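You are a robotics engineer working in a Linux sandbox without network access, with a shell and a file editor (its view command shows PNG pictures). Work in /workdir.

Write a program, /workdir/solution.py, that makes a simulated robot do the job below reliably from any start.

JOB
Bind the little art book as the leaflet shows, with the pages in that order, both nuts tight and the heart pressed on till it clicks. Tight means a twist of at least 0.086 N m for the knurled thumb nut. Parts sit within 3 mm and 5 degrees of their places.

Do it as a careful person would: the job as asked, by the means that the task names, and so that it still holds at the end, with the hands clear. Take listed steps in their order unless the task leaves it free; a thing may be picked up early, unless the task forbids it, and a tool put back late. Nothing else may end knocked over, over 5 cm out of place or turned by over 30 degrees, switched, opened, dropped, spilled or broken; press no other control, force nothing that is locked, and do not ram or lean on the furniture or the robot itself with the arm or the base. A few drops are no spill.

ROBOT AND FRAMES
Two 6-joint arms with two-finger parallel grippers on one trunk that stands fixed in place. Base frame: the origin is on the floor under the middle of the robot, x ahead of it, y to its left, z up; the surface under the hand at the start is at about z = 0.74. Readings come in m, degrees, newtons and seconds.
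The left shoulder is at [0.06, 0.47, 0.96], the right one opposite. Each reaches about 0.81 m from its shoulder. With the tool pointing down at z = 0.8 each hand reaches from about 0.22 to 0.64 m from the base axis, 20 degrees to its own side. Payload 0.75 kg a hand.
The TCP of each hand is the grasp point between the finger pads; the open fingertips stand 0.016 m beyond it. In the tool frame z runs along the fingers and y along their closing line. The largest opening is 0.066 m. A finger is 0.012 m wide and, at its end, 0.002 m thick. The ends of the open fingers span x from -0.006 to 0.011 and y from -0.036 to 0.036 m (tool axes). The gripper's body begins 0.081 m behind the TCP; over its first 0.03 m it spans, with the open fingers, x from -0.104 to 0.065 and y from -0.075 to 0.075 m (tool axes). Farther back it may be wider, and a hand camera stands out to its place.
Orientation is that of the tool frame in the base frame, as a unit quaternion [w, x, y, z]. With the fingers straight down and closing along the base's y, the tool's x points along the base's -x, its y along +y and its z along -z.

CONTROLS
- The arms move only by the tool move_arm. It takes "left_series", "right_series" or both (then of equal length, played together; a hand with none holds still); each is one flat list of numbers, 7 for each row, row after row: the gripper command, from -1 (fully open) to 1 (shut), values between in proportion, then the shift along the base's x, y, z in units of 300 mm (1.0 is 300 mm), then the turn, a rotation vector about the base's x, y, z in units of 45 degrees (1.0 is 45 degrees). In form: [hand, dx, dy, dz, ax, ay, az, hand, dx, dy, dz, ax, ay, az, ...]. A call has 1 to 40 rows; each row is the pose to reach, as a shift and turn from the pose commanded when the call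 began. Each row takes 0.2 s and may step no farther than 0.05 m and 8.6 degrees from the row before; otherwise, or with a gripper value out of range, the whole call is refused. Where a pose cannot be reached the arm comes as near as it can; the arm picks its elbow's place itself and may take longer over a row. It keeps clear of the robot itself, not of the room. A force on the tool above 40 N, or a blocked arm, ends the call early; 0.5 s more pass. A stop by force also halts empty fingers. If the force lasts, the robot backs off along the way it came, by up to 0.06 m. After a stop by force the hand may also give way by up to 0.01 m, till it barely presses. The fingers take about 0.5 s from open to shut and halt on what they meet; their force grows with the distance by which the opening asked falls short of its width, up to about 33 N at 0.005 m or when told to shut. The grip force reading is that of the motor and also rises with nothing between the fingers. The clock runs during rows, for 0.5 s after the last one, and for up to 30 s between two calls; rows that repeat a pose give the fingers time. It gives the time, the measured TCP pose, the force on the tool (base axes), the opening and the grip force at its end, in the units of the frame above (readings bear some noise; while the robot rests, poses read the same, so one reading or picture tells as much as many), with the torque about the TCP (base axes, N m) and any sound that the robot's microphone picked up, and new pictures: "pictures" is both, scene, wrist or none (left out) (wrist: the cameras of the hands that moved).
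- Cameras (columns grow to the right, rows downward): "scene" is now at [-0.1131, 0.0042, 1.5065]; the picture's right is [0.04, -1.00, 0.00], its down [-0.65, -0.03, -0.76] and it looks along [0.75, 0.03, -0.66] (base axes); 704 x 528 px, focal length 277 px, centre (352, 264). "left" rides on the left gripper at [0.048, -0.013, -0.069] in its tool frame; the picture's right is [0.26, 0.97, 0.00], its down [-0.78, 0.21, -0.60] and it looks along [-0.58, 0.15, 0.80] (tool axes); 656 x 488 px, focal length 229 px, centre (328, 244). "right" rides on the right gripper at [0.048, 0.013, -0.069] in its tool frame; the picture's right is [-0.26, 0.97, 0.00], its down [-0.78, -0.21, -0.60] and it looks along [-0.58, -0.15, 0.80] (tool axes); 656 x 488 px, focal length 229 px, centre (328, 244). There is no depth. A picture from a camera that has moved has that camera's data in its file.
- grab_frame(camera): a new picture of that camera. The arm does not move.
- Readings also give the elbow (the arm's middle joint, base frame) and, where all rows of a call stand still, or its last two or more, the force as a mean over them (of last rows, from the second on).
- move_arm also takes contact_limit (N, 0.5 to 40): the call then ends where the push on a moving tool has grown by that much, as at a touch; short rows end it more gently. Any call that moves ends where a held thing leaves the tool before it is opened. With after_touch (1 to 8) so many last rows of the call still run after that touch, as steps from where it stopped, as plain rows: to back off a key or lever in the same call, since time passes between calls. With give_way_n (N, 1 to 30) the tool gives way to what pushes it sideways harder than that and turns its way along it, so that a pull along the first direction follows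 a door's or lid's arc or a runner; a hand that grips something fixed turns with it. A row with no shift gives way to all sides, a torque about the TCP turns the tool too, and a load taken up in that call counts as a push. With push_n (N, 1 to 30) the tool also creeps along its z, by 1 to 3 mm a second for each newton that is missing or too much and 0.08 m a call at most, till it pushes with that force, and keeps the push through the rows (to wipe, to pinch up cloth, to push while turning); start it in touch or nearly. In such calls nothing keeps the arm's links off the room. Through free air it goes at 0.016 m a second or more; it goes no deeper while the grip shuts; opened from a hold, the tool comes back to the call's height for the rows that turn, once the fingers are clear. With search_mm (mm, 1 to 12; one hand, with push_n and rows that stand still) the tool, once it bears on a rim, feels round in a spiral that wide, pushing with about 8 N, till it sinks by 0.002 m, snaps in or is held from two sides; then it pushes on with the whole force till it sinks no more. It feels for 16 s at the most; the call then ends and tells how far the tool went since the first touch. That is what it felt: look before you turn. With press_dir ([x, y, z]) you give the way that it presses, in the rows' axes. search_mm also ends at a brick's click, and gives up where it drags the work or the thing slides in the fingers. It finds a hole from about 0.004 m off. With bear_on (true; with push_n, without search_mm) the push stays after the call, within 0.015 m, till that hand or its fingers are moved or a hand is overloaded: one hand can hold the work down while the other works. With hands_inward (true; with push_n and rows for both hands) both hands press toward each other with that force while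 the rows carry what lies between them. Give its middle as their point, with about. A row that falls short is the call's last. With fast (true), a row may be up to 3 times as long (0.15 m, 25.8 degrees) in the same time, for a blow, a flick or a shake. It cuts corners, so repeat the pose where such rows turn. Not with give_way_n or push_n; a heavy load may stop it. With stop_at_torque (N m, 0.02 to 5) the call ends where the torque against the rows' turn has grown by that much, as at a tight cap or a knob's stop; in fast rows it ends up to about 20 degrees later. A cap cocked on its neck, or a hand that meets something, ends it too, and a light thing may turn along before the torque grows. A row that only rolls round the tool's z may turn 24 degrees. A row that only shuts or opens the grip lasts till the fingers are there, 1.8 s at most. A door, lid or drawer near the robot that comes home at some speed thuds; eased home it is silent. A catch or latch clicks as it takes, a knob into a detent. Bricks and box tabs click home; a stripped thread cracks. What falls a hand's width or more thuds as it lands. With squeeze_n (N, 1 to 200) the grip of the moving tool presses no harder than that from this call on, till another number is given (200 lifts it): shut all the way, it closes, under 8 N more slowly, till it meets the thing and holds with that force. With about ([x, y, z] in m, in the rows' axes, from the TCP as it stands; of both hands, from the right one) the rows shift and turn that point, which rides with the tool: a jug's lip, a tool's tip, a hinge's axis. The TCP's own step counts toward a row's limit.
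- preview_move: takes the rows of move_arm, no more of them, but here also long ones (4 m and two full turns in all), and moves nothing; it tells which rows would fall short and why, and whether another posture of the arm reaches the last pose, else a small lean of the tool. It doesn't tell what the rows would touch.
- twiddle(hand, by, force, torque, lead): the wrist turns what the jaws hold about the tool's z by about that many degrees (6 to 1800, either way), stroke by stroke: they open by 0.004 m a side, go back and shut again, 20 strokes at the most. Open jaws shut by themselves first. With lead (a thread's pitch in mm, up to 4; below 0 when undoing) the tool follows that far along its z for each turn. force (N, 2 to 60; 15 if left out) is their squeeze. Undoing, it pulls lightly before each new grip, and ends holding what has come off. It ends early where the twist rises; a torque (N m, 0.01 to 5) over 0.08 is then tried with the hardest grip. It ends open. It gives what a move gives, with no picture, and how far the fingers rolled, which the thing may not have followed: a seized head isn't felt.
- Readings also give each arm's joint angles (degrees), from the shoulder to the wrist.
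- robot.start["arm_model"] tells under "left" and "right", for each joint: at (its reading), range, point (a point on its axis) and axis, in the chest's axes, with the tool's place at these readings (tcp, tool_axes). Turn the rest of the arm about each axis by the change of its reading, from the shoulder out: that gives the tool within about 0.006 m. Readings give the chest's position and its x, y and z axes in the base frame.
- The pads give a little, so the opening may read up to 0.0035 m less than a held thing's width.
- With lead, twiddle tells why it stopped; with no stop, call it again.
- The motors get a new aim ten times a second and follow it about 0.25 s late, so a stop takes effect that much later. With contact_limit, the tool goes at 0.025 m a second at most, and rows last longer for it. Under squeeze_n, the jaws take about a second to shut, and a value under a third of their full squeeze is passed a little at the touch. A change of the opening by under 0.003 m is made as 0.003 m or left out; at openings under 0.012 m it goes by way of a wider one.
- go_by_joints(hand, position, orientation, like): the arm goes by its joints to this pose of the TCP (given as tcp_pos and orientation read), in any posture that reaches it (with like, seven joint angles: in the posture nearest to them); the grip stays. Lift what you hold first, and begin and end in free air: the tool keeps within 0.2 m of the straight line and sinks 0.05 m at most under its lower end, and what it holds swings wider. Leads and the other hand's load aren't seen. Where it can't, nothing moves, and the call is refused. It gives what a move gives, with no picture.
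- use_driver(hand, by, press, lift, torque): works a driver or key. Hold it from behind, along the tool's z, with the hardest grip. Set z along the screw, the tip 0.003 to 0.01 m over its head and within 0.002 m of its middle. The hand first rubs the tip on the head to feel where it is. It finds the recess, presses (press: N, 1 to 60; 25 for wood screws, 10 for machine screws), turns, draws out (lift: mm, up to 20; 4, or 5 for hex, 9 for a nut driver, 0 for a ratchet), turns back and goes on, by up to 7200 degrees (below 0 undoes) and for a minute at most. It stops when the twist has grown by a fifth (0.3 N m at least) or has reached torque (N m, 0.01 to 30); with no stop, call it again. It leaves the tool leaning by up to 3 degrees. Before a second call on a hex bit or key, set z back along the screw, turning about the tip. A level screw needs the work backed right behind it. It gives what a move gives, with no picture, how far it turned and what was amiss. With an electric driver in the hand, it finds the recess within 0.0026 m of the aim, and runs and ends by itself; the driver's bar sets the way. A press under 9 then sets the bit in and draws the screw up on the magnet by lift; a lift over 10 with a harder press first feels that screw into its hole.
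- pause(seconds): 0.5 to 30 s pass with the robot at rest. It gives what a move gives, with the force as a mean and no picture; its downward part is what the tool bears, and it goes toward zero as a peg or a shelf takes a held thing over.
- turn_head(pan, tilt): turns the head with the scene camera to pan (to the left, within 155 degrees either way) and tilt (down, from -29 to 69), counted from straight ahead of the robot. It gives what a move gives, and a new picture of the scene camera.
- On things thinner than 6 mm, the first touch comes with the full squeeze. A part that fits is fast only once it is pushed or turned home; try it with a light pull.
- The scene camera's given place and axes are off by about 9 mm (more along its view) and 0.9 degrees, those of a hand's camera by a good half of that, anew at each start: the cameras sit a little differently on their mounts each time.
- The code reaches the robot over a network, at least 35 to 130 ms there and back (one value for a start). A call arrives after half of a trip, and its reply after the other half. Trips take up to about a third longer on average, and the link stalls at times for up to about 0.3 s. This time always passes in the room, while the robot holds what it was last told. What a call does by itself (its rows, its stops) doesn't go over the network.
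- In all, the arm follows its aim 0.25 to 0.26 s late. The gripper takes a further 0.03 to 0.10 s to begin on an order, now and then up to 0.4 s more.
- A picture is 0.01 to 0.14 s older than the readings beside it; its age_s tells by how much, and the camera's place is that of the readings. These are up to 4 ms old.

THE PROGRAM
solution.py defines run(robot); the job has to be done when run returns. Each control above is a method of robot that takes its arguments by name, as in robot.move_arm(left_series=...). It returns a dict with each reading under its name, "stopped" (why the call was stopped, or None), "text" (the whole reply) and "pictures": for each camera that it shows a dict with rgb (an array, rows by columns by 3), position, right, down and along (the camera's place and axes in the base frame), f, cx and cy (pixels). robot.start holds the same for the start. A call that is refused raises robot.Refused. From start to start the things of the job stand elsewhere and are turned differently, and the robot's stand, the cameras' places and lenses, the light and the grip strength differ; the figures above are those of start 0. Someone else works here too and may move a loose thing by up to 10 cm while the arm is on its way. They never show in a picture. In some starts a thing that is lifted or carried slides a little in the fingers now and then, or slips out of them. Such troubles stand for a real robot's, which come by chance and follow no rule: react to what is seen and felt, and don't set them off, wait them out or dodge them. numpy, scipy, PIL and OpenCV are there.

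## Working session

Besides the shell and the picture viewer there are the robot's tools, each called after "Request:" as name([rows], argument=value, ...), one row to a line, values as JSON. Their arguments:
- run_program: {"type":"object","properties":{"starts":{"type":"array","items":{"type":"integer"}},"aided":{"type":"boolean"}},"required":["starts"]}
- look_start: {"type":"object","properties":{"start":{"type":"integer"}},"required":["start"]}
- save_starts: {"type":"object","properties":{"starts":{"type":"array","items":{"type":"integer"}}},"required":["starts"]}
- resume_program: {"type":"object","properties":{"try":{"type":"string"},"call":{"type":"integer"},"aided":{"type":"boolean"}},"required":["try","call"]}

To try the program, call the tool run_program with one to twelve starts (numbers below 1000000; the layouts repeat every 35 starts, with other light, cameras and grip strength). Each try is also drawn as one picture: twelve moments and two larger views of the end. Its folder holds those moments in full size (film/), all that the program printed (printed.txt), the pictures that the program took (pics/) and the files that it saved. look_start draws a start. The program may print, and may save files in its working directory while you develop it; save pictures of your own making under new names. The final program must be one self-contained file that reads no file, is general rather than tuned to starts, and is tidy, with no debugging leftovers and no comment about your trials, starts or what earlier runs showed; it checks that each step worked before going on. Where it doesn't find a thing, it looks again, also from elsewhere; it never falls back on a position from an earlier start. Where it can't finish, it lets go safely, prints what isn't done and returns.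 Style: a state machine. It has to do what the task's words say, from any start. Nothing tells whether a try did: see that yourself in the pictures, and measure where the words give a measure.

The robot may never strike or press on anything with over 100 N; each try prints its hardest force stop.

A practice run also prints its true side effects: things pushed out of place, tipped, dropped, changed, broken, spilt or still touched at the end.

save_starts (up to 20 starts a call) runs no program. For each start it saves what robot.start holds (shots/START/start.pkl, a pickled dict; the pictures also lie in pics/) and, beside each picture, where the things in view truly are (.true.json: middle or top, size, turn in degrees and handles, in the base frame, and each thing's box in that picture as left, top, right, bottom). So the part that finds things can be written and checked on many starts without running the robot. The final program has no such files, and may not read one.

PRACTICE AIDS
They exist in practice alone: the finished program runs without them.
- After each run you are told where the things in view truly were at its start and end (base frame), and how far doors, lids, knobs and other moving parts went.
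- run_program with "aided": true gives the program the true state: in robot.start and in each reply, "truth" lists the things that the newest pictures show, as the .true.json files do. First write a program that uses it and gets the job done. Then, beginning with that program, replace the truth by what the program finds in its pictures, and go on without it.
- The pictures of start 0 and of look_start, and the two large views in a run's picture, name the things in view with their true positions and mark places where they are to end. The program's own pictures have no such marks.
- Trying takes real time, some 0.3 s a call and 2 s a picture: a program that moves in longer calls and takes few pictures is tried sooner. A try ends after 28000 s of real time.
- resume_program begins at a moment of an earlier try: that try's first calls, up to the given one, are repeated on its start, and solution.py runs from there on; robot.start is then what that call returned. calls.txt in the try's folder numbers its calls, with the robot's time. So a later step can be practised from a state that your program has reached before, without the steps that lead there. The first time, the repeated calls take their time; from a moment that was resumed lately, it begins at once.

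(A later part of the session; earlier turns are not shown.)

```bash
cd /workdir; wc -l src/*.py dev/*.py
```

```text
   409 src/a_core.py
   131 src/b_parts.py
   312 src/c_vision.py
    45 src/d_room.py
   308 src/e_work.py
   210 src/f_plan.py
   533 src/g_job.py
    22 dev/band.py
  1960 dev/book.py
     2 dev/build.py
    31 dev/cal1.py
    27 dev/cal2.py
    16 dev/cal3.py
    23 dev/cal4.py
    33 dev/cols.py
    16 dev/cols2.py
    41 dev/drive.py
    25 dev/fing.py
    14 dev/fing2.py
    44 dev/fing3.py
    48 dev/fitm.py
    36 dev/fitm2.py
    46 dev/harness.py
    19 dev/jlog.py
     9 dev/k1.py
    45 dev/kin.py
    38 dev/lib0.py
    22 dev/m1.py
    10 dev/m10.py
    15 dev/m11.py
    11 dev/m2.py
    29 dev/m3.py
    30 dev/m4.py
    21 dev/m5.py
     9 dev/m6.py
    13 dev/m7.py
    11 dev/m8.py
    21 dev/m9.py
    34 dev/meas1.py
    16 dev/mont.py
    14 dev/n1.py
    18 dev/n2.py
    11 dev/n3.py
    16 dev/n4.py
    15 dev/n5.py
    18 dev/n6.py
    14 dev/ortho0.py
    37 dev/p1.py
    19 dev/reach.py
    12 dev/stand.py
    62 dev/trk.py
    36 dev/trk2.py
    18 dev/v1.py
    29 dev/vis0.py
  5004 total
```

```bash
cd /workdir; cat src/a_core.py src/b_parts.py
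```

```text
"""Bind the art book: stack pages, spacers and front cover on the posts, screw on the nuts, press on the heart."""

import contextlib
import functools
import itertools
from dataclasses import dataclass, replace
from enum import Enum, auto

import cv2
import numpy as np
from scipy.ndimage import gaussian_filter1d, map_coordinates
from scipy.spatial.transform import Rotation

np.set_printoptions(linewidth=200, suppress=True)  #DEV
MM = 0.001
DEG = np.pi / 180


def log(*a):  #DEV
    with open("notes.txt", "a") as f:  #DEV
        print(*[np.round(x, 2) if isinstance(x, (np.ndarray, float, np.floating)) else x for x in a], file=f)  #DEV


class Setback(Exception):
    """A step has not worked; the state machine decides how to go on."""


# ---------------------------------------------------------------------------------------------
# Poses, as 4 x 4 matrices
# ---------------------------------------------------------------------------------------------

def shift(x=0.0, y=0.0, z=0.0):
    pose = np.eye(4)
    pose[:3, 3] = x, y, z
    return pose


def turn(axis, angle):
    i, j = {"x": (1, 2), "y": (2, 0), "z": (0, 1)}[axis]
    pose = np.eye(4)
    pose[i, i] = pose[j, j] = np.cos(angle)
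    pose[j, i], pose[i, j] = np.sin(angle), -np.sin(angle)
    return pose


def rigid(position, rotation):
    pose = shift(*position)
    pose[:3, :3] = rotation
    return pose


def nudge(step):
    """The pose for a shift (step[:3]) and a rotation vector (step[3:])."""
    return rigid(step[:3], cv2.Rodrigues(np.array(step[3:], float))[0])


def inverse(pose):
    return rigid(-pose[:3, 3] @ pose[:3, :3], pose[:3, :3].T)


def apply(pose, points):
    return np.asarray(points) @ pose[:3, :3].T + pose[:3, 3]


def gap(start, end):
    """Shift and rotation vector from one pose to another, in the axes that both are given in."""
    rotation = Rotation.from_matrix(end[:3, :3] @ start[:3, :3].T)
    return np.r_[end[:3, 3] - start[:3, 3], rotation.as_rotvec()]


def moved(pose, step):
    """The pose after a step as gap gives it."""
    return rigid(pose[:3, 3] + step[:3], nudge(step)[:3, :3] @ pose[:3, :3])


def level(x, y, z, yaw):
    return shift(x, y, z) @ turn("z", yaw)


def yaw_of(pose):
    return np.arctan2(pose[1, 0], pose[0, 0])


def wrap(angle):
    return (angle + np.pi) % (2 * np.pi) - np.pi


def distance(a, b):
    """Distance of two poses as seen from above."""
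    return np.hypot(*(a[:2, 3] - b[:2, 3]))


def pointing(yaw, lean=0.0):
    """A tool that points down. At yaw 0 its camera is on the robot's side; a lean about the
    closing line takes the wrist toward the camera's side."""
    return turn("z", yaw) @ turn("y", np.pi - lean)


# ---------------------------------------------------------------------------------------------
# The arms
# ---------------------------------------------------------------------------------------------

UPPER_ARM = np.array([0.06, 0.0, 0.3])
FOREARM, HAND = 0.3, 0.1998
WRIST_REACH = 0.595
FULL_OPENING, ROLL_RANGE = 0.066, 158 * DEG
FINGERTIP, PAD_WIDTH = np.array([3.4, 0.0, 16.3]) * MM, 13 * MM
LINK_MASSES = 0.8, 0.7, 0.9
# A joint trails its aim by sag + sense * friction; both grow with the joint's load (deg, deg / N m).
SAG = np.array([[0, -0.146, 0.457, 0.016, 0, 0], [0, -0.139, -0.3, -0.67, -0.24, 0]]) * DEG
COMPLIANCE = np.array([1.2, 0.22, 0.27, 1.0, 0.35, 7.0]) * DEG
FRICTION = np.array([[0.18, 0.104, 0.2, 0.05, 0.05, 0.3], [0, 0.081, 0.053, 0.34, 0.39, 0]]) * DEG


def pose_read(reply, side):
    w, x, y, z = reply[side + "_orientation"]
    return rigid(reply[side + "_tcp_pos"], Rotation.from_quat([x, y, z, w]).as_matrix())


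def camera_given(picture):
    axes = np.array([picture["right"], picture["down"], picture["along"]]).T
    return rigid(picture["position"], Rotation.from_matrix(axes).as_matrix())


class Arm:
    """One arm: its kinematics, the flaws of its readings, and moves that make up for friction."""

    # The flaws are what the readings do not show: joint zeros, the shoulder's pose, the camera's mount.
    spread = np.r_[[3 * DEG] * 6, [6 * MM] * 3, [0.5 * DEG] * 3, [5 * MM] * 3, [0.5 * DEG] * 3]

    def __init__(self, robot, side):
        self.robot, self.side = robot, side
        self.sign = 1 if side == "left" else -1
        model = robot.start["arm_model"][side]
        self.shoulder = np.round(np.add(robot.start["chest position"], model["point"][1]), 3)
        self.limits = np.delete(model["range"], 2, axis=0).T * DEG
        self.mount = rigid(
            np.array([47.8, -12.7 * self.sign, -69.4]) * MM,
            Rotation.from_matrix([[0.2559 * self.sign, -0.7756, -0.5772],
                                  [0.9667, 0.2053 * self.sign, 0.1528 * self.sign],
                                  [0.0, -0.5969, 0.8022]]).as_matrix())
        self.flaws = np.zeros(18)
        self.grip = -1.0
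        self.extra_lag = {1: np.zeros(6), -1: np.zeros(6)}
        self.note(robot.start)
        self.lose_aim()

    # Kinematics

    def chain(self, q):
        """The frames of the six joints for the ideal arm; the last one is the tool's."""
        base = shift(*self.shoulder) @ turn("z", -self.sign * q[0])
        upper = base @ turn("y", q[1])
        elbow = upper @ shift(*UPPER_ARM) @ turn("y", q[2])
        fore = elbow @ shift(z=FOREARM) @ turn("z", -self.sign * q[3])
        wrist = fore @ turn("y", q[4])
        return base, upper, elbow, fore, wrist, wrist @ shift(z=HAND) @ turn("z", -self.sign * q[5])

    def ideal_joints(self, tool):
        wrist = tool[:3, 3] - HAND * tool[:3, 2] - self.shoulder
        span, upper = np.linalg.norm(wrist), np.linalg.norm(UPPER_ARM)
        kink = np.arctan2(UPPER_ARM[0], UPPER_ARM[2])
        bend = np.arccos(np.clip((span**2 - upper**2 - FOREARM**2) / (2 * upper * FOREARM), -1, 1))
        pan = np.arctan2(wrist[1], wrist[0])
        lift = (np.arccos(wrist[2] / span) - kink
                - np.arctan2(FOREARM * np.sin(bend), upper + FOREARM * np.cos(bend)))
        rest = (turn("z", pan) @ turn("y", lift + bend + kink))[:3, :3].T @ tool[:3, :3]
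        return np.array([-self.sign * pan, lift, bend + kink,
                         -self.sign * np.arctan2(rest[1, 2], rest[0, 2]),
                         np.arccos(np.clip(rest[2, 2], -1, 1)),
                         -self.sign * np.arctan2(rest[2, 1], -rest[2, 0])])

    def footing(self, flaws):
        return shift(*self.shoulder) @ nudge(flaws[6:12]) @ shift(*-self.shoulder)

    def tool_at(self, q, flaws=None):
        """Where the tool truly is when the joints read q."""
        flaws = self.flaws if flaws is None else flaws
        return self.footing(flaws) @ self.chain(q + flaws[:6])[-1]

    def camera_in_tool(self):
        return moved(self.mount, self.flaws[12:])

    def camera_at(self, q, flaws):
        return self.tool_at(q, flaws) @ moved(self.mount, flaws[12:])

    def joints_for(self, tool):
        """The joint readings that truly put the tool there."""
        return self.ideal_joints(inverse(self.footing(self.flaws)) @ tool) - self.flaws[:6]

    def spare(self, tool):
        """How much reach is left at that pose; negative where the arm cannot get there."""
        q = self.joints_for(tool)
        margins = np.minimum(q - self.limits[0], self.limits[1] - q)
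        if np.delete(margins, 1).min() < 4 * DEG:
            return -1.0
        wrist = apply(inverse(self.footing(self.flaws)) @ tool, [0, 0, -HAND])
        return min(WRIST_REACH - np.linalg.norm(wrist - self.shoulder),
                   WRIST_REACH - np.linalg.norm(self.chain(q)[3][:3, 3] - self.shoulder) + 6 * MM,
                   0.3 * (margins[1] - 0.7 * DEG), 0.2 * (q[4] - 9 * DEG))

    def outward(self, tool):
        """The level direction from the shoulder to the wrist."""
        way = (apply(tool, [0, 0, -HAND]) - self.shoulder) * [1, 1, 0]
        return way / np.linalg.norm(way)

    def drawn_in(self, tool):
        """That pose, moved toward the shoulder if it lies a little out of reach."""
        return shift(*self.outward(tool) * 1.3 * np.clip(self.spare(tool), -0.1, 0)) @ tool

    @property
    def tool(self):
        return self.tool_at(self.joints)

    def torques(self, frames, point, weight):
        """What a weight at a point does about each joint's axis."""
        axes = [frame[:3, 1] if k in (1, 2, 4) else -self.sign * frame[:3, 2] for k, frame in enumerate(frames)]
        return (axes * np.cross(point - np.array(frames)[:, :3, 3], [0, 0, -weight])).sum(1)

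    def lag(self, q, sense):
        """How far each joint's aim has to lie beyond q while the joint runs in that sense."""
        frames = self.chain(q)
        _, shoulder, elbow, wrist, *_ = (frame[:3, 3] for frame in frames)
        centres = (shoulder + elbow) / 2, (elbow + wrist) / 2, apply(frames[4], [0, 0, 0.08])
        load = sum(self.torques(frames, centre, 9.81 * mass) * (np.arange(6) < joints)
                   for mass, centre, joints in zip(LINK_MASSES, centres, (2, 3, 5)))
        extra = ((1 + sense) * self.extra_lag[1] + (1 - sense) * self.extra_lag[-1]) / 2
        return SAG[0] + SAG[1] * load + sense * (FRICTION[0] + FRICTION[1] * abs(load)) + extra

    # Moves

    def note(self, reply):
        """Take in a reply. Joint angles and tool pose are both rounded, so they are fitted together."""
        self.reply = reply
        q = np.delete(reply[self.side + "_joint angles"], 2) * DEG
        here, rounding = self.chain(q)[-1], np.array([0.1 * MM] * 3 + [0.115 * DEG] * 3)
        slopes = np.array([gap(here, self.chain(q + 1e-4 * unit)[-1]) / 1e-4 / rounding for unit in np.eye(6)]).T
        miss = gap(here, pose_read(reply, self.side)) / rounding
        self.joints = q + np.linalg.solve(slopes.T @ slopes + np.eye(6) / (0.1 * DEG) ** 2, slopes.T @ miss)
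        self.opening = reply[self.side + "_grip_width"]
        self.force = np.array(reply[self.side + "_force"])
        return reply

    def lose_aim(self):
        """Rows count from the motors' last aim. After a stop it can only be estimated."""
        self.sense, self.preload, self.aim_known = np.zeros(6), 0.0, False
        self.aim = self.chain(self.joints + self.lag(self.joints, self.sense))[-1]

    def take_aim(self):
        """Give the arm an absolute aim at its present place, so that later rows have a known origin."""
        self.lose_aim()
        self.aim_known = True
        x, y, z, w = Rotation.from_matrix(self.aim[:3, :3]).as_quat().tolist()
        self.note(self.robot.go_by_joints(hand=self.side, position=self.aim[:3, 3].tolist(), orientation=[w, x, y, z]))

    def play(self, aims, **options):
        """Play aims (poses of the ideal arm) as rows. Returns whether they ran without a stop on torque."""
        for first in range(0, len(aims), 40):
            rows = []
            for aim in aims[first:first + 40]:
                step = gap(self.aim, aim) / ([0.3] * 3 + [45 * DEG] * 3)
                rows += [float(self.grip), *np.round(step, 7).tolist()]
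            self.note(self.robot.move_arm(**{self.side + "_series": rows}, **options))
            self.aim = aim
            stopped = self.reply["stopped"] or "out of reach" in self.reply["text"] and "out of reach"
            if stopped:
                log("   STOPPED", stopped, [line for line in self.reply["text"].split("\n") if "reach" in line])  #DEV
                self.lose_aim()
                if "torque grew" in stopped:
                    return False
                raise Setback("a move was cut short: " + stopped)
        return True

    def line(self, start, end, shares):
        """Poses on the straight way between two others; the tool turns as the joints take it."""
        first, last = self.joints_for(start), self.joints_for(end)
        return [rigid(start[:3, 3] + share * (end - start)[:3, 3], self.tool_at(first + share * (last - first))[:3, :3])
                for share in shares]

    def glide(self, *goals, speed=0.12):
        """Take the tool along straight lines through true poses; good to a millimetre or two."""
        aims, here, self.preload = [self.aim], self.tool, 0.0
        q = start = last = self.joints
        for goal in goals:
            way, change = (goal - here)[:3, 3], self.joints_for(goal) - self.joints_for(here)
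            rows = int(max(np.linalg.norm(way) / (0.2 * speed), abs(change).max() / (6 * DEG))) + 2
            for pose in self.line(here, goal, (1 - np.cos(np.linspace(0, np.pi, rows + 1)[1:])) / 2):
                q = self.joints_for(pose)
                running = abs(q - last) > 0.05 * DEG
                self.sense, last = np.where(running, np.sign(q - last), self.sense), np.where(running, q, last)
                origin = aims[-1]
                step = gap(origin, self.chain(q + self.lag(q, self.sense))[-1])
                pieces = int(max(np.linalg.norm(step[:3]) / 0.045, np.linalg.norm(step[3:]) / (8 * DEG))) + 1
                aims += [moved(origin, step * (k + 1) / pieces) for k in range(pieces)]
            here = goal
        self.play(aims[1:])
        miss = np.clip(q - self.joints, -0.4 * DEG, 0.4 * DEG) * (abs(q - start) > 0.5 * DEG)
        for sense, extra in self.extra_lag.items():
            extra += 0.15 * miss * (self.sense == sense)

    def rise(self, height):
        self.glide(self.drawn_in(shift(z=height) @ self.tool), speed=0.07)

    def creep(self, step):
        """Shift the aim without turning it. The motors follow that far more finely than a turn,
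        provided that the joints already run in that sense."""
        ideal = self.chain(self.joints)[-1]
        probes = [self.ideal_joints(shift(*unit * MM) @ ideal) for unit in np.eye(3)]
        slopes = np.array([self.tool_at(q)[:3, 3] - self.tool[:3, 3] for q in probes]).T / MM
        before = self.joints
        self.play([shift(*np.linalg.solve(slopes, step)) @ self.aim])
        self.sense = np.where(abs(self.joints - before) > 0.15 * DEG, np.sign(self.joints - before), self.sense)

    def approach(self, tool):
        """Axes (outward, sideways, up) for coming down to a pose, and how steep the way has to be
        for the shoulder and the forearm's roll to run as they will in a descent after it."""
        outward = self.outward(tool)
        axes = np.array([outward, np.cross([0, 0, 1], outward), [0, 0, 1]])
        above = shift(*np.array([2, 0, 20]) * MM @ axes) @ tool
        out, side, up = (self.joints_for(above) - self.joints_for(shift(*-axis * MM) @ above) for axis in axes)
        axes[1] *= 1 if side[3] * up[3] > 0 else -1
        return axes, np.clip(1.3 * out[1] / max(-up[1], 1e-5), 1.5, 30)

    def home_in(self, goal, held, tolerance, tries=3):
        """Bring the frame `held` (given in the tool) onto goal. It comes down from one side, so that
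        no joint has to reverse on the way or in a descent after it. Returns the sideways miss."""
        tool = goal @ inverse(held)
        axes, steepness = self.approach(tool)
        slant = np.array([min(1, 4 / steepness), 0.8, min(4, steepness)]) * MM
        for left in reversed(range(tries)):
            self.glide(*(shift(*(lead * slant + [0, 0, rise * MM]) @ axes) @ tool for lead, rise in ((6.5, 11), (3, 7))),
                       speed=0.06)
            if left and abs(gap(self.tool @ held, goal)[5]) > tolerance / (50 * MM):
                continue
            for lead, rise in (1.5, 4.5), (0.7, 2.5), (0.35, 1), *[(0.25, -0.25 * min(4, steepness))] * 2:
                miss = axes @ gap(self.tool @ held, goal)[:3]
                step = np.minimum(miss + lead * slant + [0, 0, rise * MM], 0)
                step[0] = max(step[0], step[2] / steepness)
                log("      home", lead, miss * 1000)  #DEV
                if step[2] < -0.6 * MM:
                    self.creep(step @ axes)
            miss = np.hypot(*gap(self.tool @ held, goal)[:2])
            log("    homed", self.side, round(steepness, 1), axes @ gap(self.tool @ held, goal)[:3] * 1000, gap(self.tool @ held, goal)[3:] / DEG)  #DEV
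            if miss < tolerance:
                break
        return miss

    def sink(self, depth, stride=5 * MM):
        """Go straight down by depth, or till something bears the hand. Returns what is left of the way."""
        goal = self.tool[2, 3] - depth
        while (left := self.tool[2, 3] - goal) > 0.5 * MM and self.preload < 3 * MM:
            step = min(left, stride)
            self.creep([0, 0, -step])
            self.preload = max(0.0, self.preload + step - left + self.tool[2, 3] - goal)
        return self.tool[2, 3] - goal

    def ease(self):
        """Take back a push, so that the hand stays where it is when it lets go."""
        if self.preload > 1.5 * MM:
            self.creep([0, 0, self.preload])
        self.preload = 0.0

    def wiggle(self, angle):
        """Roll the wrist to and fro, all else staying as it is."""
        height = self.tool[2, 3]
        self.play([self.aim @ turn("z", share * angle) for share in (1, 1, 0, -1, -1, 0, 1, 1, 0, -1, -1, 0)])
        self.preload = min(2 * MM, max(0.0, self.preload + self.tool[2, 3] - height))

    def bear_down(self, force, depth=0.0):
        """Push straight down with about that force on what the tool rests on, or will within depth."""
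        q = self.joints_for(shift(z=-depth) @ self.tool)
        frames = self.chain(q + self.flaws[:6])
        self.sense, self.preload = np.zeros(6), 0.0
        q += self.lag(q, self.sense) + COMPLIANCE * self.torques(frames, frames[-1][:3, 3], force)
        step = gap(self.aim, self.chain(q)[-1])
        rows = int(np.linalg.norm(step[:3]) / (3 * MM)) + 1
        self.play([moved(self.aim, step * (k + 1) / rows) for k in range(rows)])

    @property
    def twist(self):
        """The torque against screwing in, with the wrist's own friction."""
        return -np.dot(self.reply[self.side + "_ft_torque"], pose_read(self.reply, self.side)[:3, 2])

    def wound_back(self, tool):
        """That pose with the wrist rolled back as far as it goes, ready to screw something in."""
        return tool @ turn("z", self.sign * self.joints_for(tool)[5] - ROLL_RANGE)

    @property
    def roll_left(self):
        return ROLL_RANGE + self.sign * self.joints[5]

    def roll(self, angle, step, **options):
        """Roll the wrist as for screwing in. Returns whether it ran without a stop on torque."""
        rolls = np.linspace(0, angle, int(angle / step) + 2)[1:]
        return self.play([self.aim @ turn("z", roll) for roll in rolls], **options)

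    def set_opening(self, opening):
        self.grip = float(np.clip(1 - 2 * opening / FULL_OPENING, -1, 1))
        self.play([self.aim] * 2)

    def squeeze(self, force):
        self.grip = 1.0
        self.play([self.aim] * 2, squeeze_n=force)

    def grips(self, width):
        return self.grip == 1 and -4 * MM < self.opening - width < 2.5 * MM

    def release(self):
        self.set_opening(self.opening + 14 * MM)
# ---------------------------------------------------------------------------------------------
# The parts
# ---------------------------------------------------------------------------------------------

TABLE_TOP, MAT_TOP, RAIL_TOP = 0.74, 0.746, 0.753
POSTS = np.array([[-36.0, 0.0, 0.0], [36.0, 0.0, 0.0]]) * MM
PAGE_ORDER = "blue", "purple", "pink", "orange", "yellow", "green", "red"

# Colours as multiples of the mat's grey, and how much their brightness varies.
PALETTE = {
    "blue": (0.78, 1.27, 1.92, 0.3), "purple": (1.04, 0.62, 1.36, 0.3), "pink": (2.22, 1.13, 1.59, 0.3),
    "orange": (2.01, 1.11, 0.48, 0.3), "yellow": (2.2, 1.89, 0.61, 0.25), "green": (0.74, 1.3, 0.68, 0.3),
    "red": (1.74, 0.53, 0.48, 0.3), "white": (2.15, 2.08, 1.93, 0.25), "dark": (0.55, 0.55, 0.56, 0.2),
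    "crimson": (1.8, 0.4, 0.78, 0.3), "maroon": (0.65, 0.1, 0.24, 0.35),
    "brass": (1.3, 0.97, 0.29, 0.3), "dull brass": (0.48, 0.34, 0.07, 0.4), "bright brass": (2.4, 2.2, 1.2, 0.12),
    "dark brass": (0.2, 0.13, 0.04, 0.3),
    "mat": (1.0, 1.0, 1.0, 0.2), "wood": (1.62, 1.33, 0.93, 0.25), "black": (0.2, 0.2, 0.2, 0.3),
}
BRASS = "brass", "dull brass", "bright brass"


def circle(x, radius, corners):
    angles = np.linspace(0, 2 * np.pi, corners, endpoint=False)
    return np.c_[x + radius * np.cos(angles), radius * np.sin(angles)]


class Shape:
    """A flat part, from the outlines of its top face in mm; its frame lies in that face.
    A board is seen by its top face, a chunky part by its whole silhouette."""

    def __init__(self, rim, thickness, holes=(), symmetry=1, chunky=False):
        self.thickness, self.symmetry, self.chunky = thickness * MM, symmetry, chunky
        self.outlines = [np.array(rim) * MM] + [hole[::-1] * MM for hole in holes]
        self.middle = np.r_[(self.outlines[0].min(0) + self.outlines[0].max(0)) / 2, 0]
        self.size = np.ptp(self.outlines[0], axis=0)
        points, tangents = [], []
        for outline in self.outlines:
            for start, side in zip(outline, np.roll(outline, -1, axis=0) - outline):
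                count = int(np.linalg.norm(side) / (4.5 * MM)) + 1
                points += [np.r_[start + side * (k + 0.5) / count, 0] for k in range(count)]
                tangents += [np.r_[side / np.linalg.norm(side), 0]] * count
        self.points, self.tangents = np.array(points), np.array(tangents)

    def contour(self, eye):
        """Points of the outline as seen from eye, their tangents, and the depth of the side face below them."""
        if not self.chunky:
            return self.points, self.tangents, self.thickness
        facing = (np.cross(self.tangents, [0, 0, 1]) * (eye - self.points)).sum(1) > 0
        return self.points - np.outer(facing, [0, 0, self.thickness]), self.tangents, 0.0


class Pins:
    """Upright round pins, with their tips in the plane of the frame."""

    def __init__(self, tips, radius, length):
        self.tips, self.radius, self.length = tips, radius, length

    def contour(self, eye):
        points, tangents = [], []
        for tip in self.tips:
            bearing = np.arctan2(*(tip - eye)[1::-1])
            for angle in np.linspace(-90, 90, 9) * DEG:
                rim = shift(*tip) @ turn("z", bearing + angle) @ shift(self.radius, 0, -0.4 * MM)
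                points, tangents = points + [rim[:3, 3]], tangents + [rim[:3, 1]]
                for depth in np.linspace(0, self.length, 5)[1:] if abs(angle) > 89 * DEG else ():
                    points, tangents = points + [rim[:3, 3] - [0, 0, depth]], tangents + [[0, 0, -np.sign(angle)]]
        return np.array(points), np.array(tangents), 0.0


def rectangle(width):
    """A board's rim. Its origin is between the two holes, with x along the spine and y toward it."""
    return [[-55, 9 - width], [55, 9 - width], [55, 9], [-55, 9]]


def heart_outline():
    t = -np.radians(np.r_[15:165:10, 180, 205:355:10])
    return np.c_[16 * np.sin(t) ** 3, 13 * np.cos(t) - 5 * np.cos(2 * t) - 2 * np.cos(3 * t) - np.cos(4 * t)] * 30 / 32


HOLES = circle(-36, 3.25, 8), circle(36, 3.25, 8)
PAGE = Shape(rectangle(58), 2.5, HOLES)
SPACER = Shape(rectangle(18), 4.0, HOLES, symmetry=2)
FRONT_COVER = Shape(rectangle(58), 4.0)
BACK_COVER = Shape(rectangle(58), 6.0, chunky=True)
NUT = Shape(circle(0, 10.4, 32), 11.5, symmetry=12, chunky=True)
HEART = Shape(heart_outline(), 10.5, chunky=True)
BOARDS = PAGE, SPACER, FRONT_COVER
POST_HEIGHT = 55 * MM
STUD = np.array([0.0, -28.0, 4.0]) * MM


def lattice(xs, ys, zs):
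    return np.array(list(itertools.product(xs, ys, zs)), float) * MM


ORNAMENTS = [lattice((20 * side, 50 * side), (-45, -15), [3]) for side in (-1, 1)]

# What tells a part from its likes and from itself turned round: points of it, their colours, and
# how well these have to match.
MARKS = {
    PAGE: (lattice((-37, -35, 35, 37), (-1, 1), [0]), ("dark",), 0.15),
    SPACER: (lattice((-37, -35, 35, 37), (-1, 1), [0]), ("dark",), 0.05),
    FRONT_COVER: (lattice([*range(-48, -16, 3), *range(17, 49, 3)], (-31, -29, -27), [0]), ("white", "wood", "mat"), 0.3),
    BACK_COVER: (lattice((-36, 36), [0], range(15, 55, 2)), BRASS, 0.2),
    NUT: (lattice((-8, -4, 4, 8), (-6, 6), (-2, -8)), BRASS, 0.2),
    HEART: (lattice((-8, -4, 4, 8), (-2, 2, 6), [0]), ("crimson", "maroon", "pink"), 0.3),
}


@dataclass(eq=False)
class Part:
    """A part and where it was last seen; it is lost while that is in doubt."""
    name: str
    shape: Shape
    colours: tuple
    pose: np.ndarray = None
    lost: bool = True
    on_posts: bool = False

    @property
    def middle(self):
        return apply(self.pose, self.shape.middle)

    def corners(self):
        """The corners of the body in its own frame."""
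        return np.array([[x, y, z] for x, y in self.shape.outlines[0] for z in (0, -self.shape.thickness)])

    def underside(self):
        """Points all over the part's bottom face, in its own frame."""
        rim = self.shape.points - self.shape.middle
        return np.concatenate([rim, rim / 2]) + self.shape.middle - [0, 0, self.shape.thickness]
```

```bash
cd /workdir; cat src/c_vision.py src/d_room.py
```

```text
# ---------------------------------------------------------------------------------------------
# Seeing
# ---------------------------------------------------------------------------------------------

# Two convex pieces of a finger in the tool's frame (mm), y counted outward from its pad.
FINGER_PIECES = (
    [[-3, 0, 16.3], [9.8, 0, 16.3], [8.2, 6, 11.2], [-23, 6, -54.5], [5.5, 4, -34.5], [24, 28, -53.5], [-35, 24, -71]],
    [[-11, 5.5, 0], [27, 20, -48], [28.5, 26, -47.5], [29, 8, -50.5], [26.5, 26, -54], [-9, 6, -66], [18, 27, -68.5],
     [-12, 5, -80], [-38, 40, -98.5]])


def likeness(colours, names):
    """For colours relative to the mat: the odds that they show one of these entries of the palette.
    White and dark parts differ from the mat in brightness alone; for them it is a measure that
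    rises by about 1 at their edge, in light and shade alike."""
    if names == ("white",):
        return np.log(np.clip(colours.min(-1), 0.55, 2.5)) / 0.9
    if names == ("dark",):
        return -np.log(np.clip(colours.max(-1), 0.2, 1.15)) / 0.45

    def traits(rgb):
        red, green, blue = np.moveaxis(np.log(np.asarray(rgb, np.float32) + 0.15), -1, 0)
        return red - green, blue - green, (red + green + blue) / 3

    seen, odds = traits(colours), {}
    for entry, (*rgb, spread) in PALETTE.items():
        misses = [(a - b) / s for a, b, s in zip(seen, traits(rgb), (0.12, 0.12, spread))]
        odds[entry] = (1 + sum(miss**2 for miss in misses) / 6) ** -4
    return sum(odds[name] for name in names) / (sum(odds.values()) + 0.002)


# How far off a guess at a pose may be, along and about the part's axes.
AT_REST = np.array([15 * MM, 15 * MM, 0.3 * MM, 0.002, 0.002, 0.2])
ANYHOW = np.array([10 * MM, 10 * MM, 4 * MM, 0.06, 0.06, 0.2])


class Head:
    """The scene camera; its flaws are a shift and a turn."""

    spread = np.r_[[30 * MM] * 3, [3 * DEG] * 3]

    def __init__(self):
        self.flaws = np.zeros(6)

    @staticmethod
    def camera_at(given, flaws):
        return moved(given, flaws)


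class View:
    """A picture, with the head or arm that took it."""

    def __init__(self, picture, bearer):
        self.bearer, self.rgb = bearer, picture["rgb"].astype(np.float32)
        self.focal, self.centre = picture["f"], np.array([picture["cx"], picture["cy"]]) - 0.5
        self.stance = camera_given(picture)
        if isinstance(bearer, Arm):
            self.stance, self.opening = bearer.ideal_joints(self.stance @ inverse(bearer.mount)), bearer.opening
        self.mask_fingers()

    def mask_fingers(self):
        self.clear = np.ones(self.rgb.shape[:2], np.uint8)
        if isinstance(self.bearer, Arm):
            mount = inverse(self.bearer.camera_in_tool())
            for piece, side in itertools.product(FINGER_PIECES, (1, -1)):
                self.hide(apply(mount, (np.array(piece) * MM + [0, self.opening / 2, 0]) * [1, side, 1]), 5)

    @property
    def camera(self):
        return self.bearer.camera_at(self.stance, self.bearer.flaws)

    def pixels(self, points):
        """Project points that are given in the camera's frame."""
        return self.focal * points[..., :2] / np.maximum(points[..., 2:], 4 * MM) + self.centre

    def hide(self, corners, margin):
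        """Mask a convex body, given by its corners in the camera's frame."""
        hull = cv2.convexHull(np.round(self.pixels(corners)).astype(np.int32))
        cv2.fillConvexPoly(self.clear, hull, 0)
        cv2.polylines(self.clear, [hull], True, 0, 2 * margin)

    def shows(self, points):
        """The share of some points in the room that are in clear sight."""
        seen = apply(inverse(self.camera), points)
        grid = np.clip(self.pixels(seen), -99, 9999).astype(np.float32)[None]
        return np.mean(cv2.remap(self.clear, grid, None, cv2.INTER_NEAREST)[0] * (seen[:, 2] > 20 * MM))

    def sample(self, pixels):
        """Colours relative to the mat at a grid of pixels, and whether these are in clear sight."""
        grid = np.clip(pixels, -99, 9999).astype(np.float32)
        colours = cv2.remap(self.rgb, grid, None, cv2.INTER_CUBIC, borderMode=cv2.BORDER_REPLICATE)
        return np.maximum(colours, 0) / self.bearer.grey, cv2.remap(self.clear, grid, None, cv2.INTER_NEAREST) > 0


def mat_grey(views):
    """The colour of the mat in the pictures of one camera: the commonest grey on the table."""
    grid = np.stack(np.meshgrid(np.arange(0.3, 0.66, 0.004), np.arange(-0.3, 0.55, 0.004), MAT_TOP), -1)[:, :, 0]
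    greys = []
    for view in views:
        view.bearer.grey = np.ones(3, np.float32)
        colours, clear = view.sample(view.pixels(apply(inverse(view.camera), grid)))
        top = colours.max(-1)
        greys.append(colours[clear & (top - colours.min(-1) < 0.22 * top) & (top > 65) & (top < 165)])
    return np.median(np.concatenate(greys), axis=0)


@dataclass
class Edges:
    """Points of a part, and for each a line in a picture on which it has been seen."""
    view: View
    points: np.ndarray
    pixels: np.ndarray
    normals: np.ndarray
    weights: np.ndarray
    expected: int

    def misses(self, seen):
        """The weighted misses in pixels, for the part at that pose in the camera's frame."""
        return ((self.view.pixels(apply(seen, self.points)) - self.pixels) * self.normals).sum(1) * self.weights


def find_edges(view, part, pose, reach):
    """Search for a part's outline within reach pixels of where that pose puts it."""
    seen = inverse(view.camera) @ pose
    outline, tangents, depth = part.shape.contour(inverse(seen)[:3, 3])
    points = apply(seen, outline)
    pixels = view.pixels(points)
    along = view.pixels(apply(seen, outline + 0.1 * MM * tangents)) - pixels
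    normals = np.c_[-along[:, 1], along[:, 0]] / (np.linalg.norm(along, axis=1, keepdims=True) + 1e-9)
    blur = max(1.2, reach / 5)
    step = blur / 3
    offsets = step * np.arange(-int(reach / step) - 7, int(reach / step) + 8)
    colours, clear = view.sample(pixels[:, None] + offsets[:, None] * normals[:, None])
    leaving = -7.5 * gaussian_filter1d(likeness(colours, part.colours), 3, axis=1, order=1)
    contrast = np.linalg.norm(gaussian_filter1d(colours, 1.2, axis=1, order=1), axis=2)
    clear = cv2.erode(clear.astype(np.uint8), np.ones((1, 9), np.uint8))
    score = np.maximum(leaving, 0) * contrast * clear
    rows, best = np.arange(len(points)), 7 + (score * np.exp(-(offsets / reach) ** 2 / 2))[:, 7:-7].argmax(1)
    before, peak, after = (score[rows, best + k] for k in (-1, 0, 1))
    found = (leaving[rows, best] > 0.35) & (np.minimum(before, after) > 0) & (peak > np.maximum(before, after))
    offset = offsets[best] + step * (after - before) / np.maximum(2 * (2 * peak - before - after), 1e-9)
    # Where a side face shows beside the top face, the edge is less sure.
    flank = ((view.pixels(points - depth * seen[:3, 2]) - pixels) * normals).sum(1)
    weights = 1 / np.hypot(blur / 4, 0.6 * np.maximum(flank, 0))
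    in_sight = (clear[:, len(offsets) // 2] > 0) & (points[:, 2] > 20 * MM)
    found &= points[:, 2] > 20 * MM
    return Edges(view, outline[found], (pixels + offset[:, None] * normals)[found], normals[found],
                 weights[found], in_sight.sum())


def adjust(misses, start, spread, rounds):
    """Robust least squares; spread tells how far the values may be from zero."""
    values = np.array(start, float)
    for _ in range(rounds):
        miss = misses(values)
        slopes = np.array([misses(values + 1e-5 * unit) - miss for unit in np.eye(len(values))]).T / 1e-5
        step = np.zeros(len(values))
        for scale in (4.0, 2.0, 2.0):
            trust = 1 / (1 + ((miss + slopes @ step) / scale) ** 2)
            covariance = np.linalg.inv((slopes.T * trust) @ slopes + np.diag(np.asarray(spread) ** -2.0))
            step = -covariance @ (slopes.T @ (trust * miss) + values / np.square(spread))
        values += step
    return values


def slid(pose, step):
    """A pose after a shift (step[:2]) and a turn (step[2]) in its own plane."""
    return pose @ level(step[0], step[1], 0, step[2])


def calibrate(views, parts, reaches):
    """Fit the flaws of the arms and cameras, and the poses of parts at rest, to all the pictures."""
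    bearers = list(dict.fromkeys(view.bearer for view in views))
    cuts = np.cumsum([len(bearer.flaws) for bearer in bearers])
    spread = np.concatenate([bearer.spread for bearer in bearers] + [[20 * MM, 20 * MM, 0.2]] * len(parts))
    for reach in reaches:
        found = {view: [(k, edges) for k, part in enumerate(parts)
                        for edges in [find_edges(view, part, part.pose, reach)] if len(edges.points) > 8]
                 for view in views}
        cameras = {}

        def unpack(values):
            *flaws, steps = np.split(values, cuts)
            return dict(zip(bearers, flaws)), [slid(p.pose, step) for p, step in zip(parts, steps.reshape(-1, 3))]

        def misses(values):
            flaws, poses = unpack(values)
            result = []
            for view, sightings in found.items():
                key = view, flaws[view.bearer].tobytes()
                if key not in cameras:
                    cameras[key] = inverse(view.bearer.camera_at(view.stance, flaws[view.bearer]))
                result += [edges.misses(cameras[key] @ poses[k]) for k, edges in sightings]
            return np.concatenate(result)

        start = np.concatenate([bearer.flaws for bearer in bearers] + [np.zeros(3 * len(parts))])
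        values = adjust(misses, start, spread, rounds=1)
        miss = misses(values)
        flaws, poses = unpack(values)
        for bearer in bearers:
            bearer.flaws = flaws[bearer]
        for part, pose in zip(parts, poses):
            part.pose = pose
        for view in views:
            view.mask_fingers()
    return miss


class Plan:
    """A level patch of the table seen from straight above, pieced together from several views."""

    def __init__(self, views, low, high, z, cell):
        self.low, self.z, self.cell = np.array(low[:2]), z, cell
        xs, ys = (np.arange(a, b, cell) for a, b in zip(low[:2], high[:2]))
        self.grid = np.stack(np.meshgrid(xs, ys, z), -1)[:, :, 0]
        total, weight = np.zeros(self.grid.shape, np.float32), np.zeros(self.grid.shape[:2], np.float32)
        for view in views:
            camera = view.camera
            points = apply(inverse(camera), self.grid)
            colours, clear = view.sample(view.pixels(points))
            distances = np.linalg.norm(points, axis=2)
            share = clear * (points[..., 2] > 20 * MM) * ((camera[2, 3] - z) / distances**2 / 5) ** 4
            total, weight = total + colours * share[..., None], weight + share
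        self.known = weight > 1e-5
        self.colours = (total / np.maximum(weight, 1e-9)[..., None]).astype(np.float32)

    def stamp(self, shape, yaw, radius):
        """The top face of a shape, turned by yaw about its middle, as a picture."""
        picture = np.zeros((2 * radius + 1, 2 * radius + 1), np.uint8)
        outlines = [((outline - shape.middle[:2]) @ turn("z", yaw)[:2, :2].T / self.cell + radius) * 16
                    for outline in shape.outlines]
        return cv2.fillPoly(picture, [np.round(outline).astype(np.int32) for outline in outlines], 1, shift=4)

    def within(self, shape, pose, margin):
        """The cells that lie in the box round a shape."""
        local = apply(inverse(pose), self.grid) - shape.middle
        return (abs(local[..., :2]) < shape.size / 2 + margin).all(-1)

    def spot(self, part, count, taken):
        """The best places for a part, outside the cells that are taken: where its colour is
        inside its outline and not round it."""
        shape, known = part.shape, (self.known & ~taken).astype(np.float32)
        like = likeness(self.colours, part.colours).astype(np.float32) * known
        band = max(2, round(5 * MM / self.cell))
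        radius = int(np.linalg.norm(shape.size) / 2 / self.cell) + band + 1
        disc = cv2.getStructuringElement(cv2.MORPH_ELLIPSE, (2 * band + 1,) * 2)
        best, best_yaw = np.full(like.shape, -1.0), np.zeros(like.shape)
        for yaw in np.arange(0, 2 * np.pi / shape.symmetry, max(6 * DEG, 3 / radius)):
            face = self.stamp(shape, yaw, radius)
            means, sight = [], 1.0
            for zone, enough in (face - cv2.erode(face, disc, iterations=2), 0.75), (cv2.dilate(face, disc) - face, 0.5):
                kernel = (zone / zone.sum()).astype(np.float32)
                alike, seen = (cv2.filter2D(a, -1, kernel, borderType=cv2.BORDER_CONSTANT) for a in (like, known))
                means.append(alike / np.maximum(seen, 0.05))
                sight = sight * np.minimum(seen / enough, 1) ** 2
            score = (means[0] - means[1]) * sight
            best, best_yaw = np.maximum(best, score), np.where(score > best, yaw, best_yaw)
        places = []
        for _ in range(count):
            cell = np.unravel_index(best.argmax(), best.shape)
            pose = level(*self.grid[cell], best_yaw[cell]) @ shift(*-shape.middle)
            places.append((best[cell], pose))
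            best[self.within(shape, pose, 0.4 * shape.size)] = -1
        return places


def fit(views, part, guess, spread, reaches=(8, 4, 2)):
    """Refine a part's pose; spread tells how far off the guess may be, along and about the part's
    axes. Also gives the number of edge points that agree, and their share of those in sight."""
    cameras, step = [inverse(view.camera) for view in views], np.zeros(6)
    for reach in reaches:
        found = [find_edges(view, part, guess @ nudge(step), reach) for view in views]

        def misses(trial):
            pose = guess @ nudge(trial)
            return np.concatenate([edges.misses(camera @ pose) for edges, camera in zip(found, cameras)])

        step = adjust(misses, step, spread, rounds=2)
    agreeing = np.sum(abs(misses(step)) < 2.5)
    return guess @ nudge(step), agreeing, agreeing / max(1, sum(edges.expected for edges in found))


def marks_seen(views, part, pose):
    """How well a part's marks show at that pose, as a multiple of what is needed."""
    if part.on_posts and part.shape in (PAGE, SPACER):
        return 1.5 + np.cos(yaw_of(pose) - yaw_of(part.pose))  # The posts fill its holes.
    points, names, needed = MARKS[part.shape]
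    samples = [view.sample(view.pixels(apply(inverse(view.camera) @ pose, points))[None]) for view in views]
    colours = np.concatenate([colours[clear] for colours, clear in samples])
    return likeness(colours, names).mean() / needed if len(colours) else 0.0


def right_way_round(views, part, pose):
    """A board's outline fits in two ways; its marks tell which is the true one."""
    turned = pose @ shift(*part.shape.middle) @ turn("z", np.pi) @ shift(*-part.shape.middle)
    two_ways = part.shape in (PAGE, FRONT_COVER, BACK_COVER) or part.on_posts
    return turned if two_ways and marks_seen(views, part, turned) > marks_seen(views, part, pose) else pose


def examine(views, part, guess):
    """The pose of a part that lies near a guess, or None if the pictures do not show it there."""
    middle = apply(guess, part.shape.middle)
    views = sorted((view for view in views if view.shows(middle[None])),
                   key=lambda view: np.linalg.norm(view.camera[:3, 3] - middle))[:6]
    if not views:
        return None
    free = np.array([1, 1, 1, 1, 1, 1e-3 if part.shape is NUT else 1])
    pose = right_way_round(views, part, fit(views, part, guess, AT_REST * free, (14, 8, 5))[0])
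    pose, count, share = fit(views, part, pose, ANYHOW * free, (6, 4, 2, 2))
    log("   examine", part.name, len(views), count, share, marks_seen(views, part, pose), pose[:3, 3] * 1000, Rotation.from_matrix(pose[:3, :3]).as_euler("xyz") / DEG)  #DEV
    sure = count >= 12 and share > 0.4 and marks_seen(views, part, pose) > 1
    return pose if sure and pose[2, 3] > TABLE_TOP else None
# ---------------------------------------------------------------------------------------------
# Room to move
# ---------------------------------------------------------------------------------------------

STAND_FRONT, STAND_TOP = 0.168, 0.83
BODY = np.array([[x, y, z] for z in (-75, -110, -160, -220) for x in np.linspace(-110, 70, 16)
                 for y in np.linspace(-80, 80, 15) if z == -75 or abs(y) == 80 or x in (-110, 70)]) * MM


@functools.lru_cache
def hand_points(opening, fineness=8):
    lines = [np.linspace(a, b, fineness) for piece in FINGER_PIECES for a, b in itertools.combinations(piece, 2)]
    finger = np.concatenate(lines) * MM + [0, opening / 2, 0]
    return np.concatenate([finger, finger * [1, -1, 1], BODY])


def keeps_off_stand(arm, tool, opening):
    """The robot will not bring a hand, as it reckons it, close to its own stand."""
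    if tool[0, 3] > 0.4:
        return True
    x, _, z = apply(arm.chain(arm.joints_for(tool))[-1], hand_points(opening)).T
    return not np.any((x < STAND_FRONT + 15 * MM) & (z < STAND_TOP + 15 * MM))


class Relief:
    """The heights of what is on the table, as a grid."""

    cell, low = 1.5 * MM, np.array([0.0, -0.7])

    def __init__(self, other=None):
        self.heights = np.full((700, 1100), TABLE_TOP, np.float32) if other is None else other.heights.copy()

    def cells(self, points):
        return np.clip(np.round((points[..., :2] - self.low) / self.cell), 0, [699, 1099]).astype(np.int32)

    def add(self, corners, margin, z=None):
        """Enter a convex body with a margin round it; it is as high as its highest corner."""
        hull = cv2.convexHull(self.cells(np.asarray(corners))[:, ::-1].copy())
        mask = cv2.fillConvexPoly(np.zeros(self.heights.shape, np.uint8), hull, 1)
        cv2.polylines(mask, [hull], True, 1, max(1, round(2 * margin / self.cell)))
        np.maximum(self.heights, np.max(corners, axis=0)[2] if z is None else z, out=self.heights, where=mask > 0)

    def clearance(self, points):
        rows, columns = self.cells(points).T
        return (points[:, 2] - self.heights[rows, columns]).min()
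```

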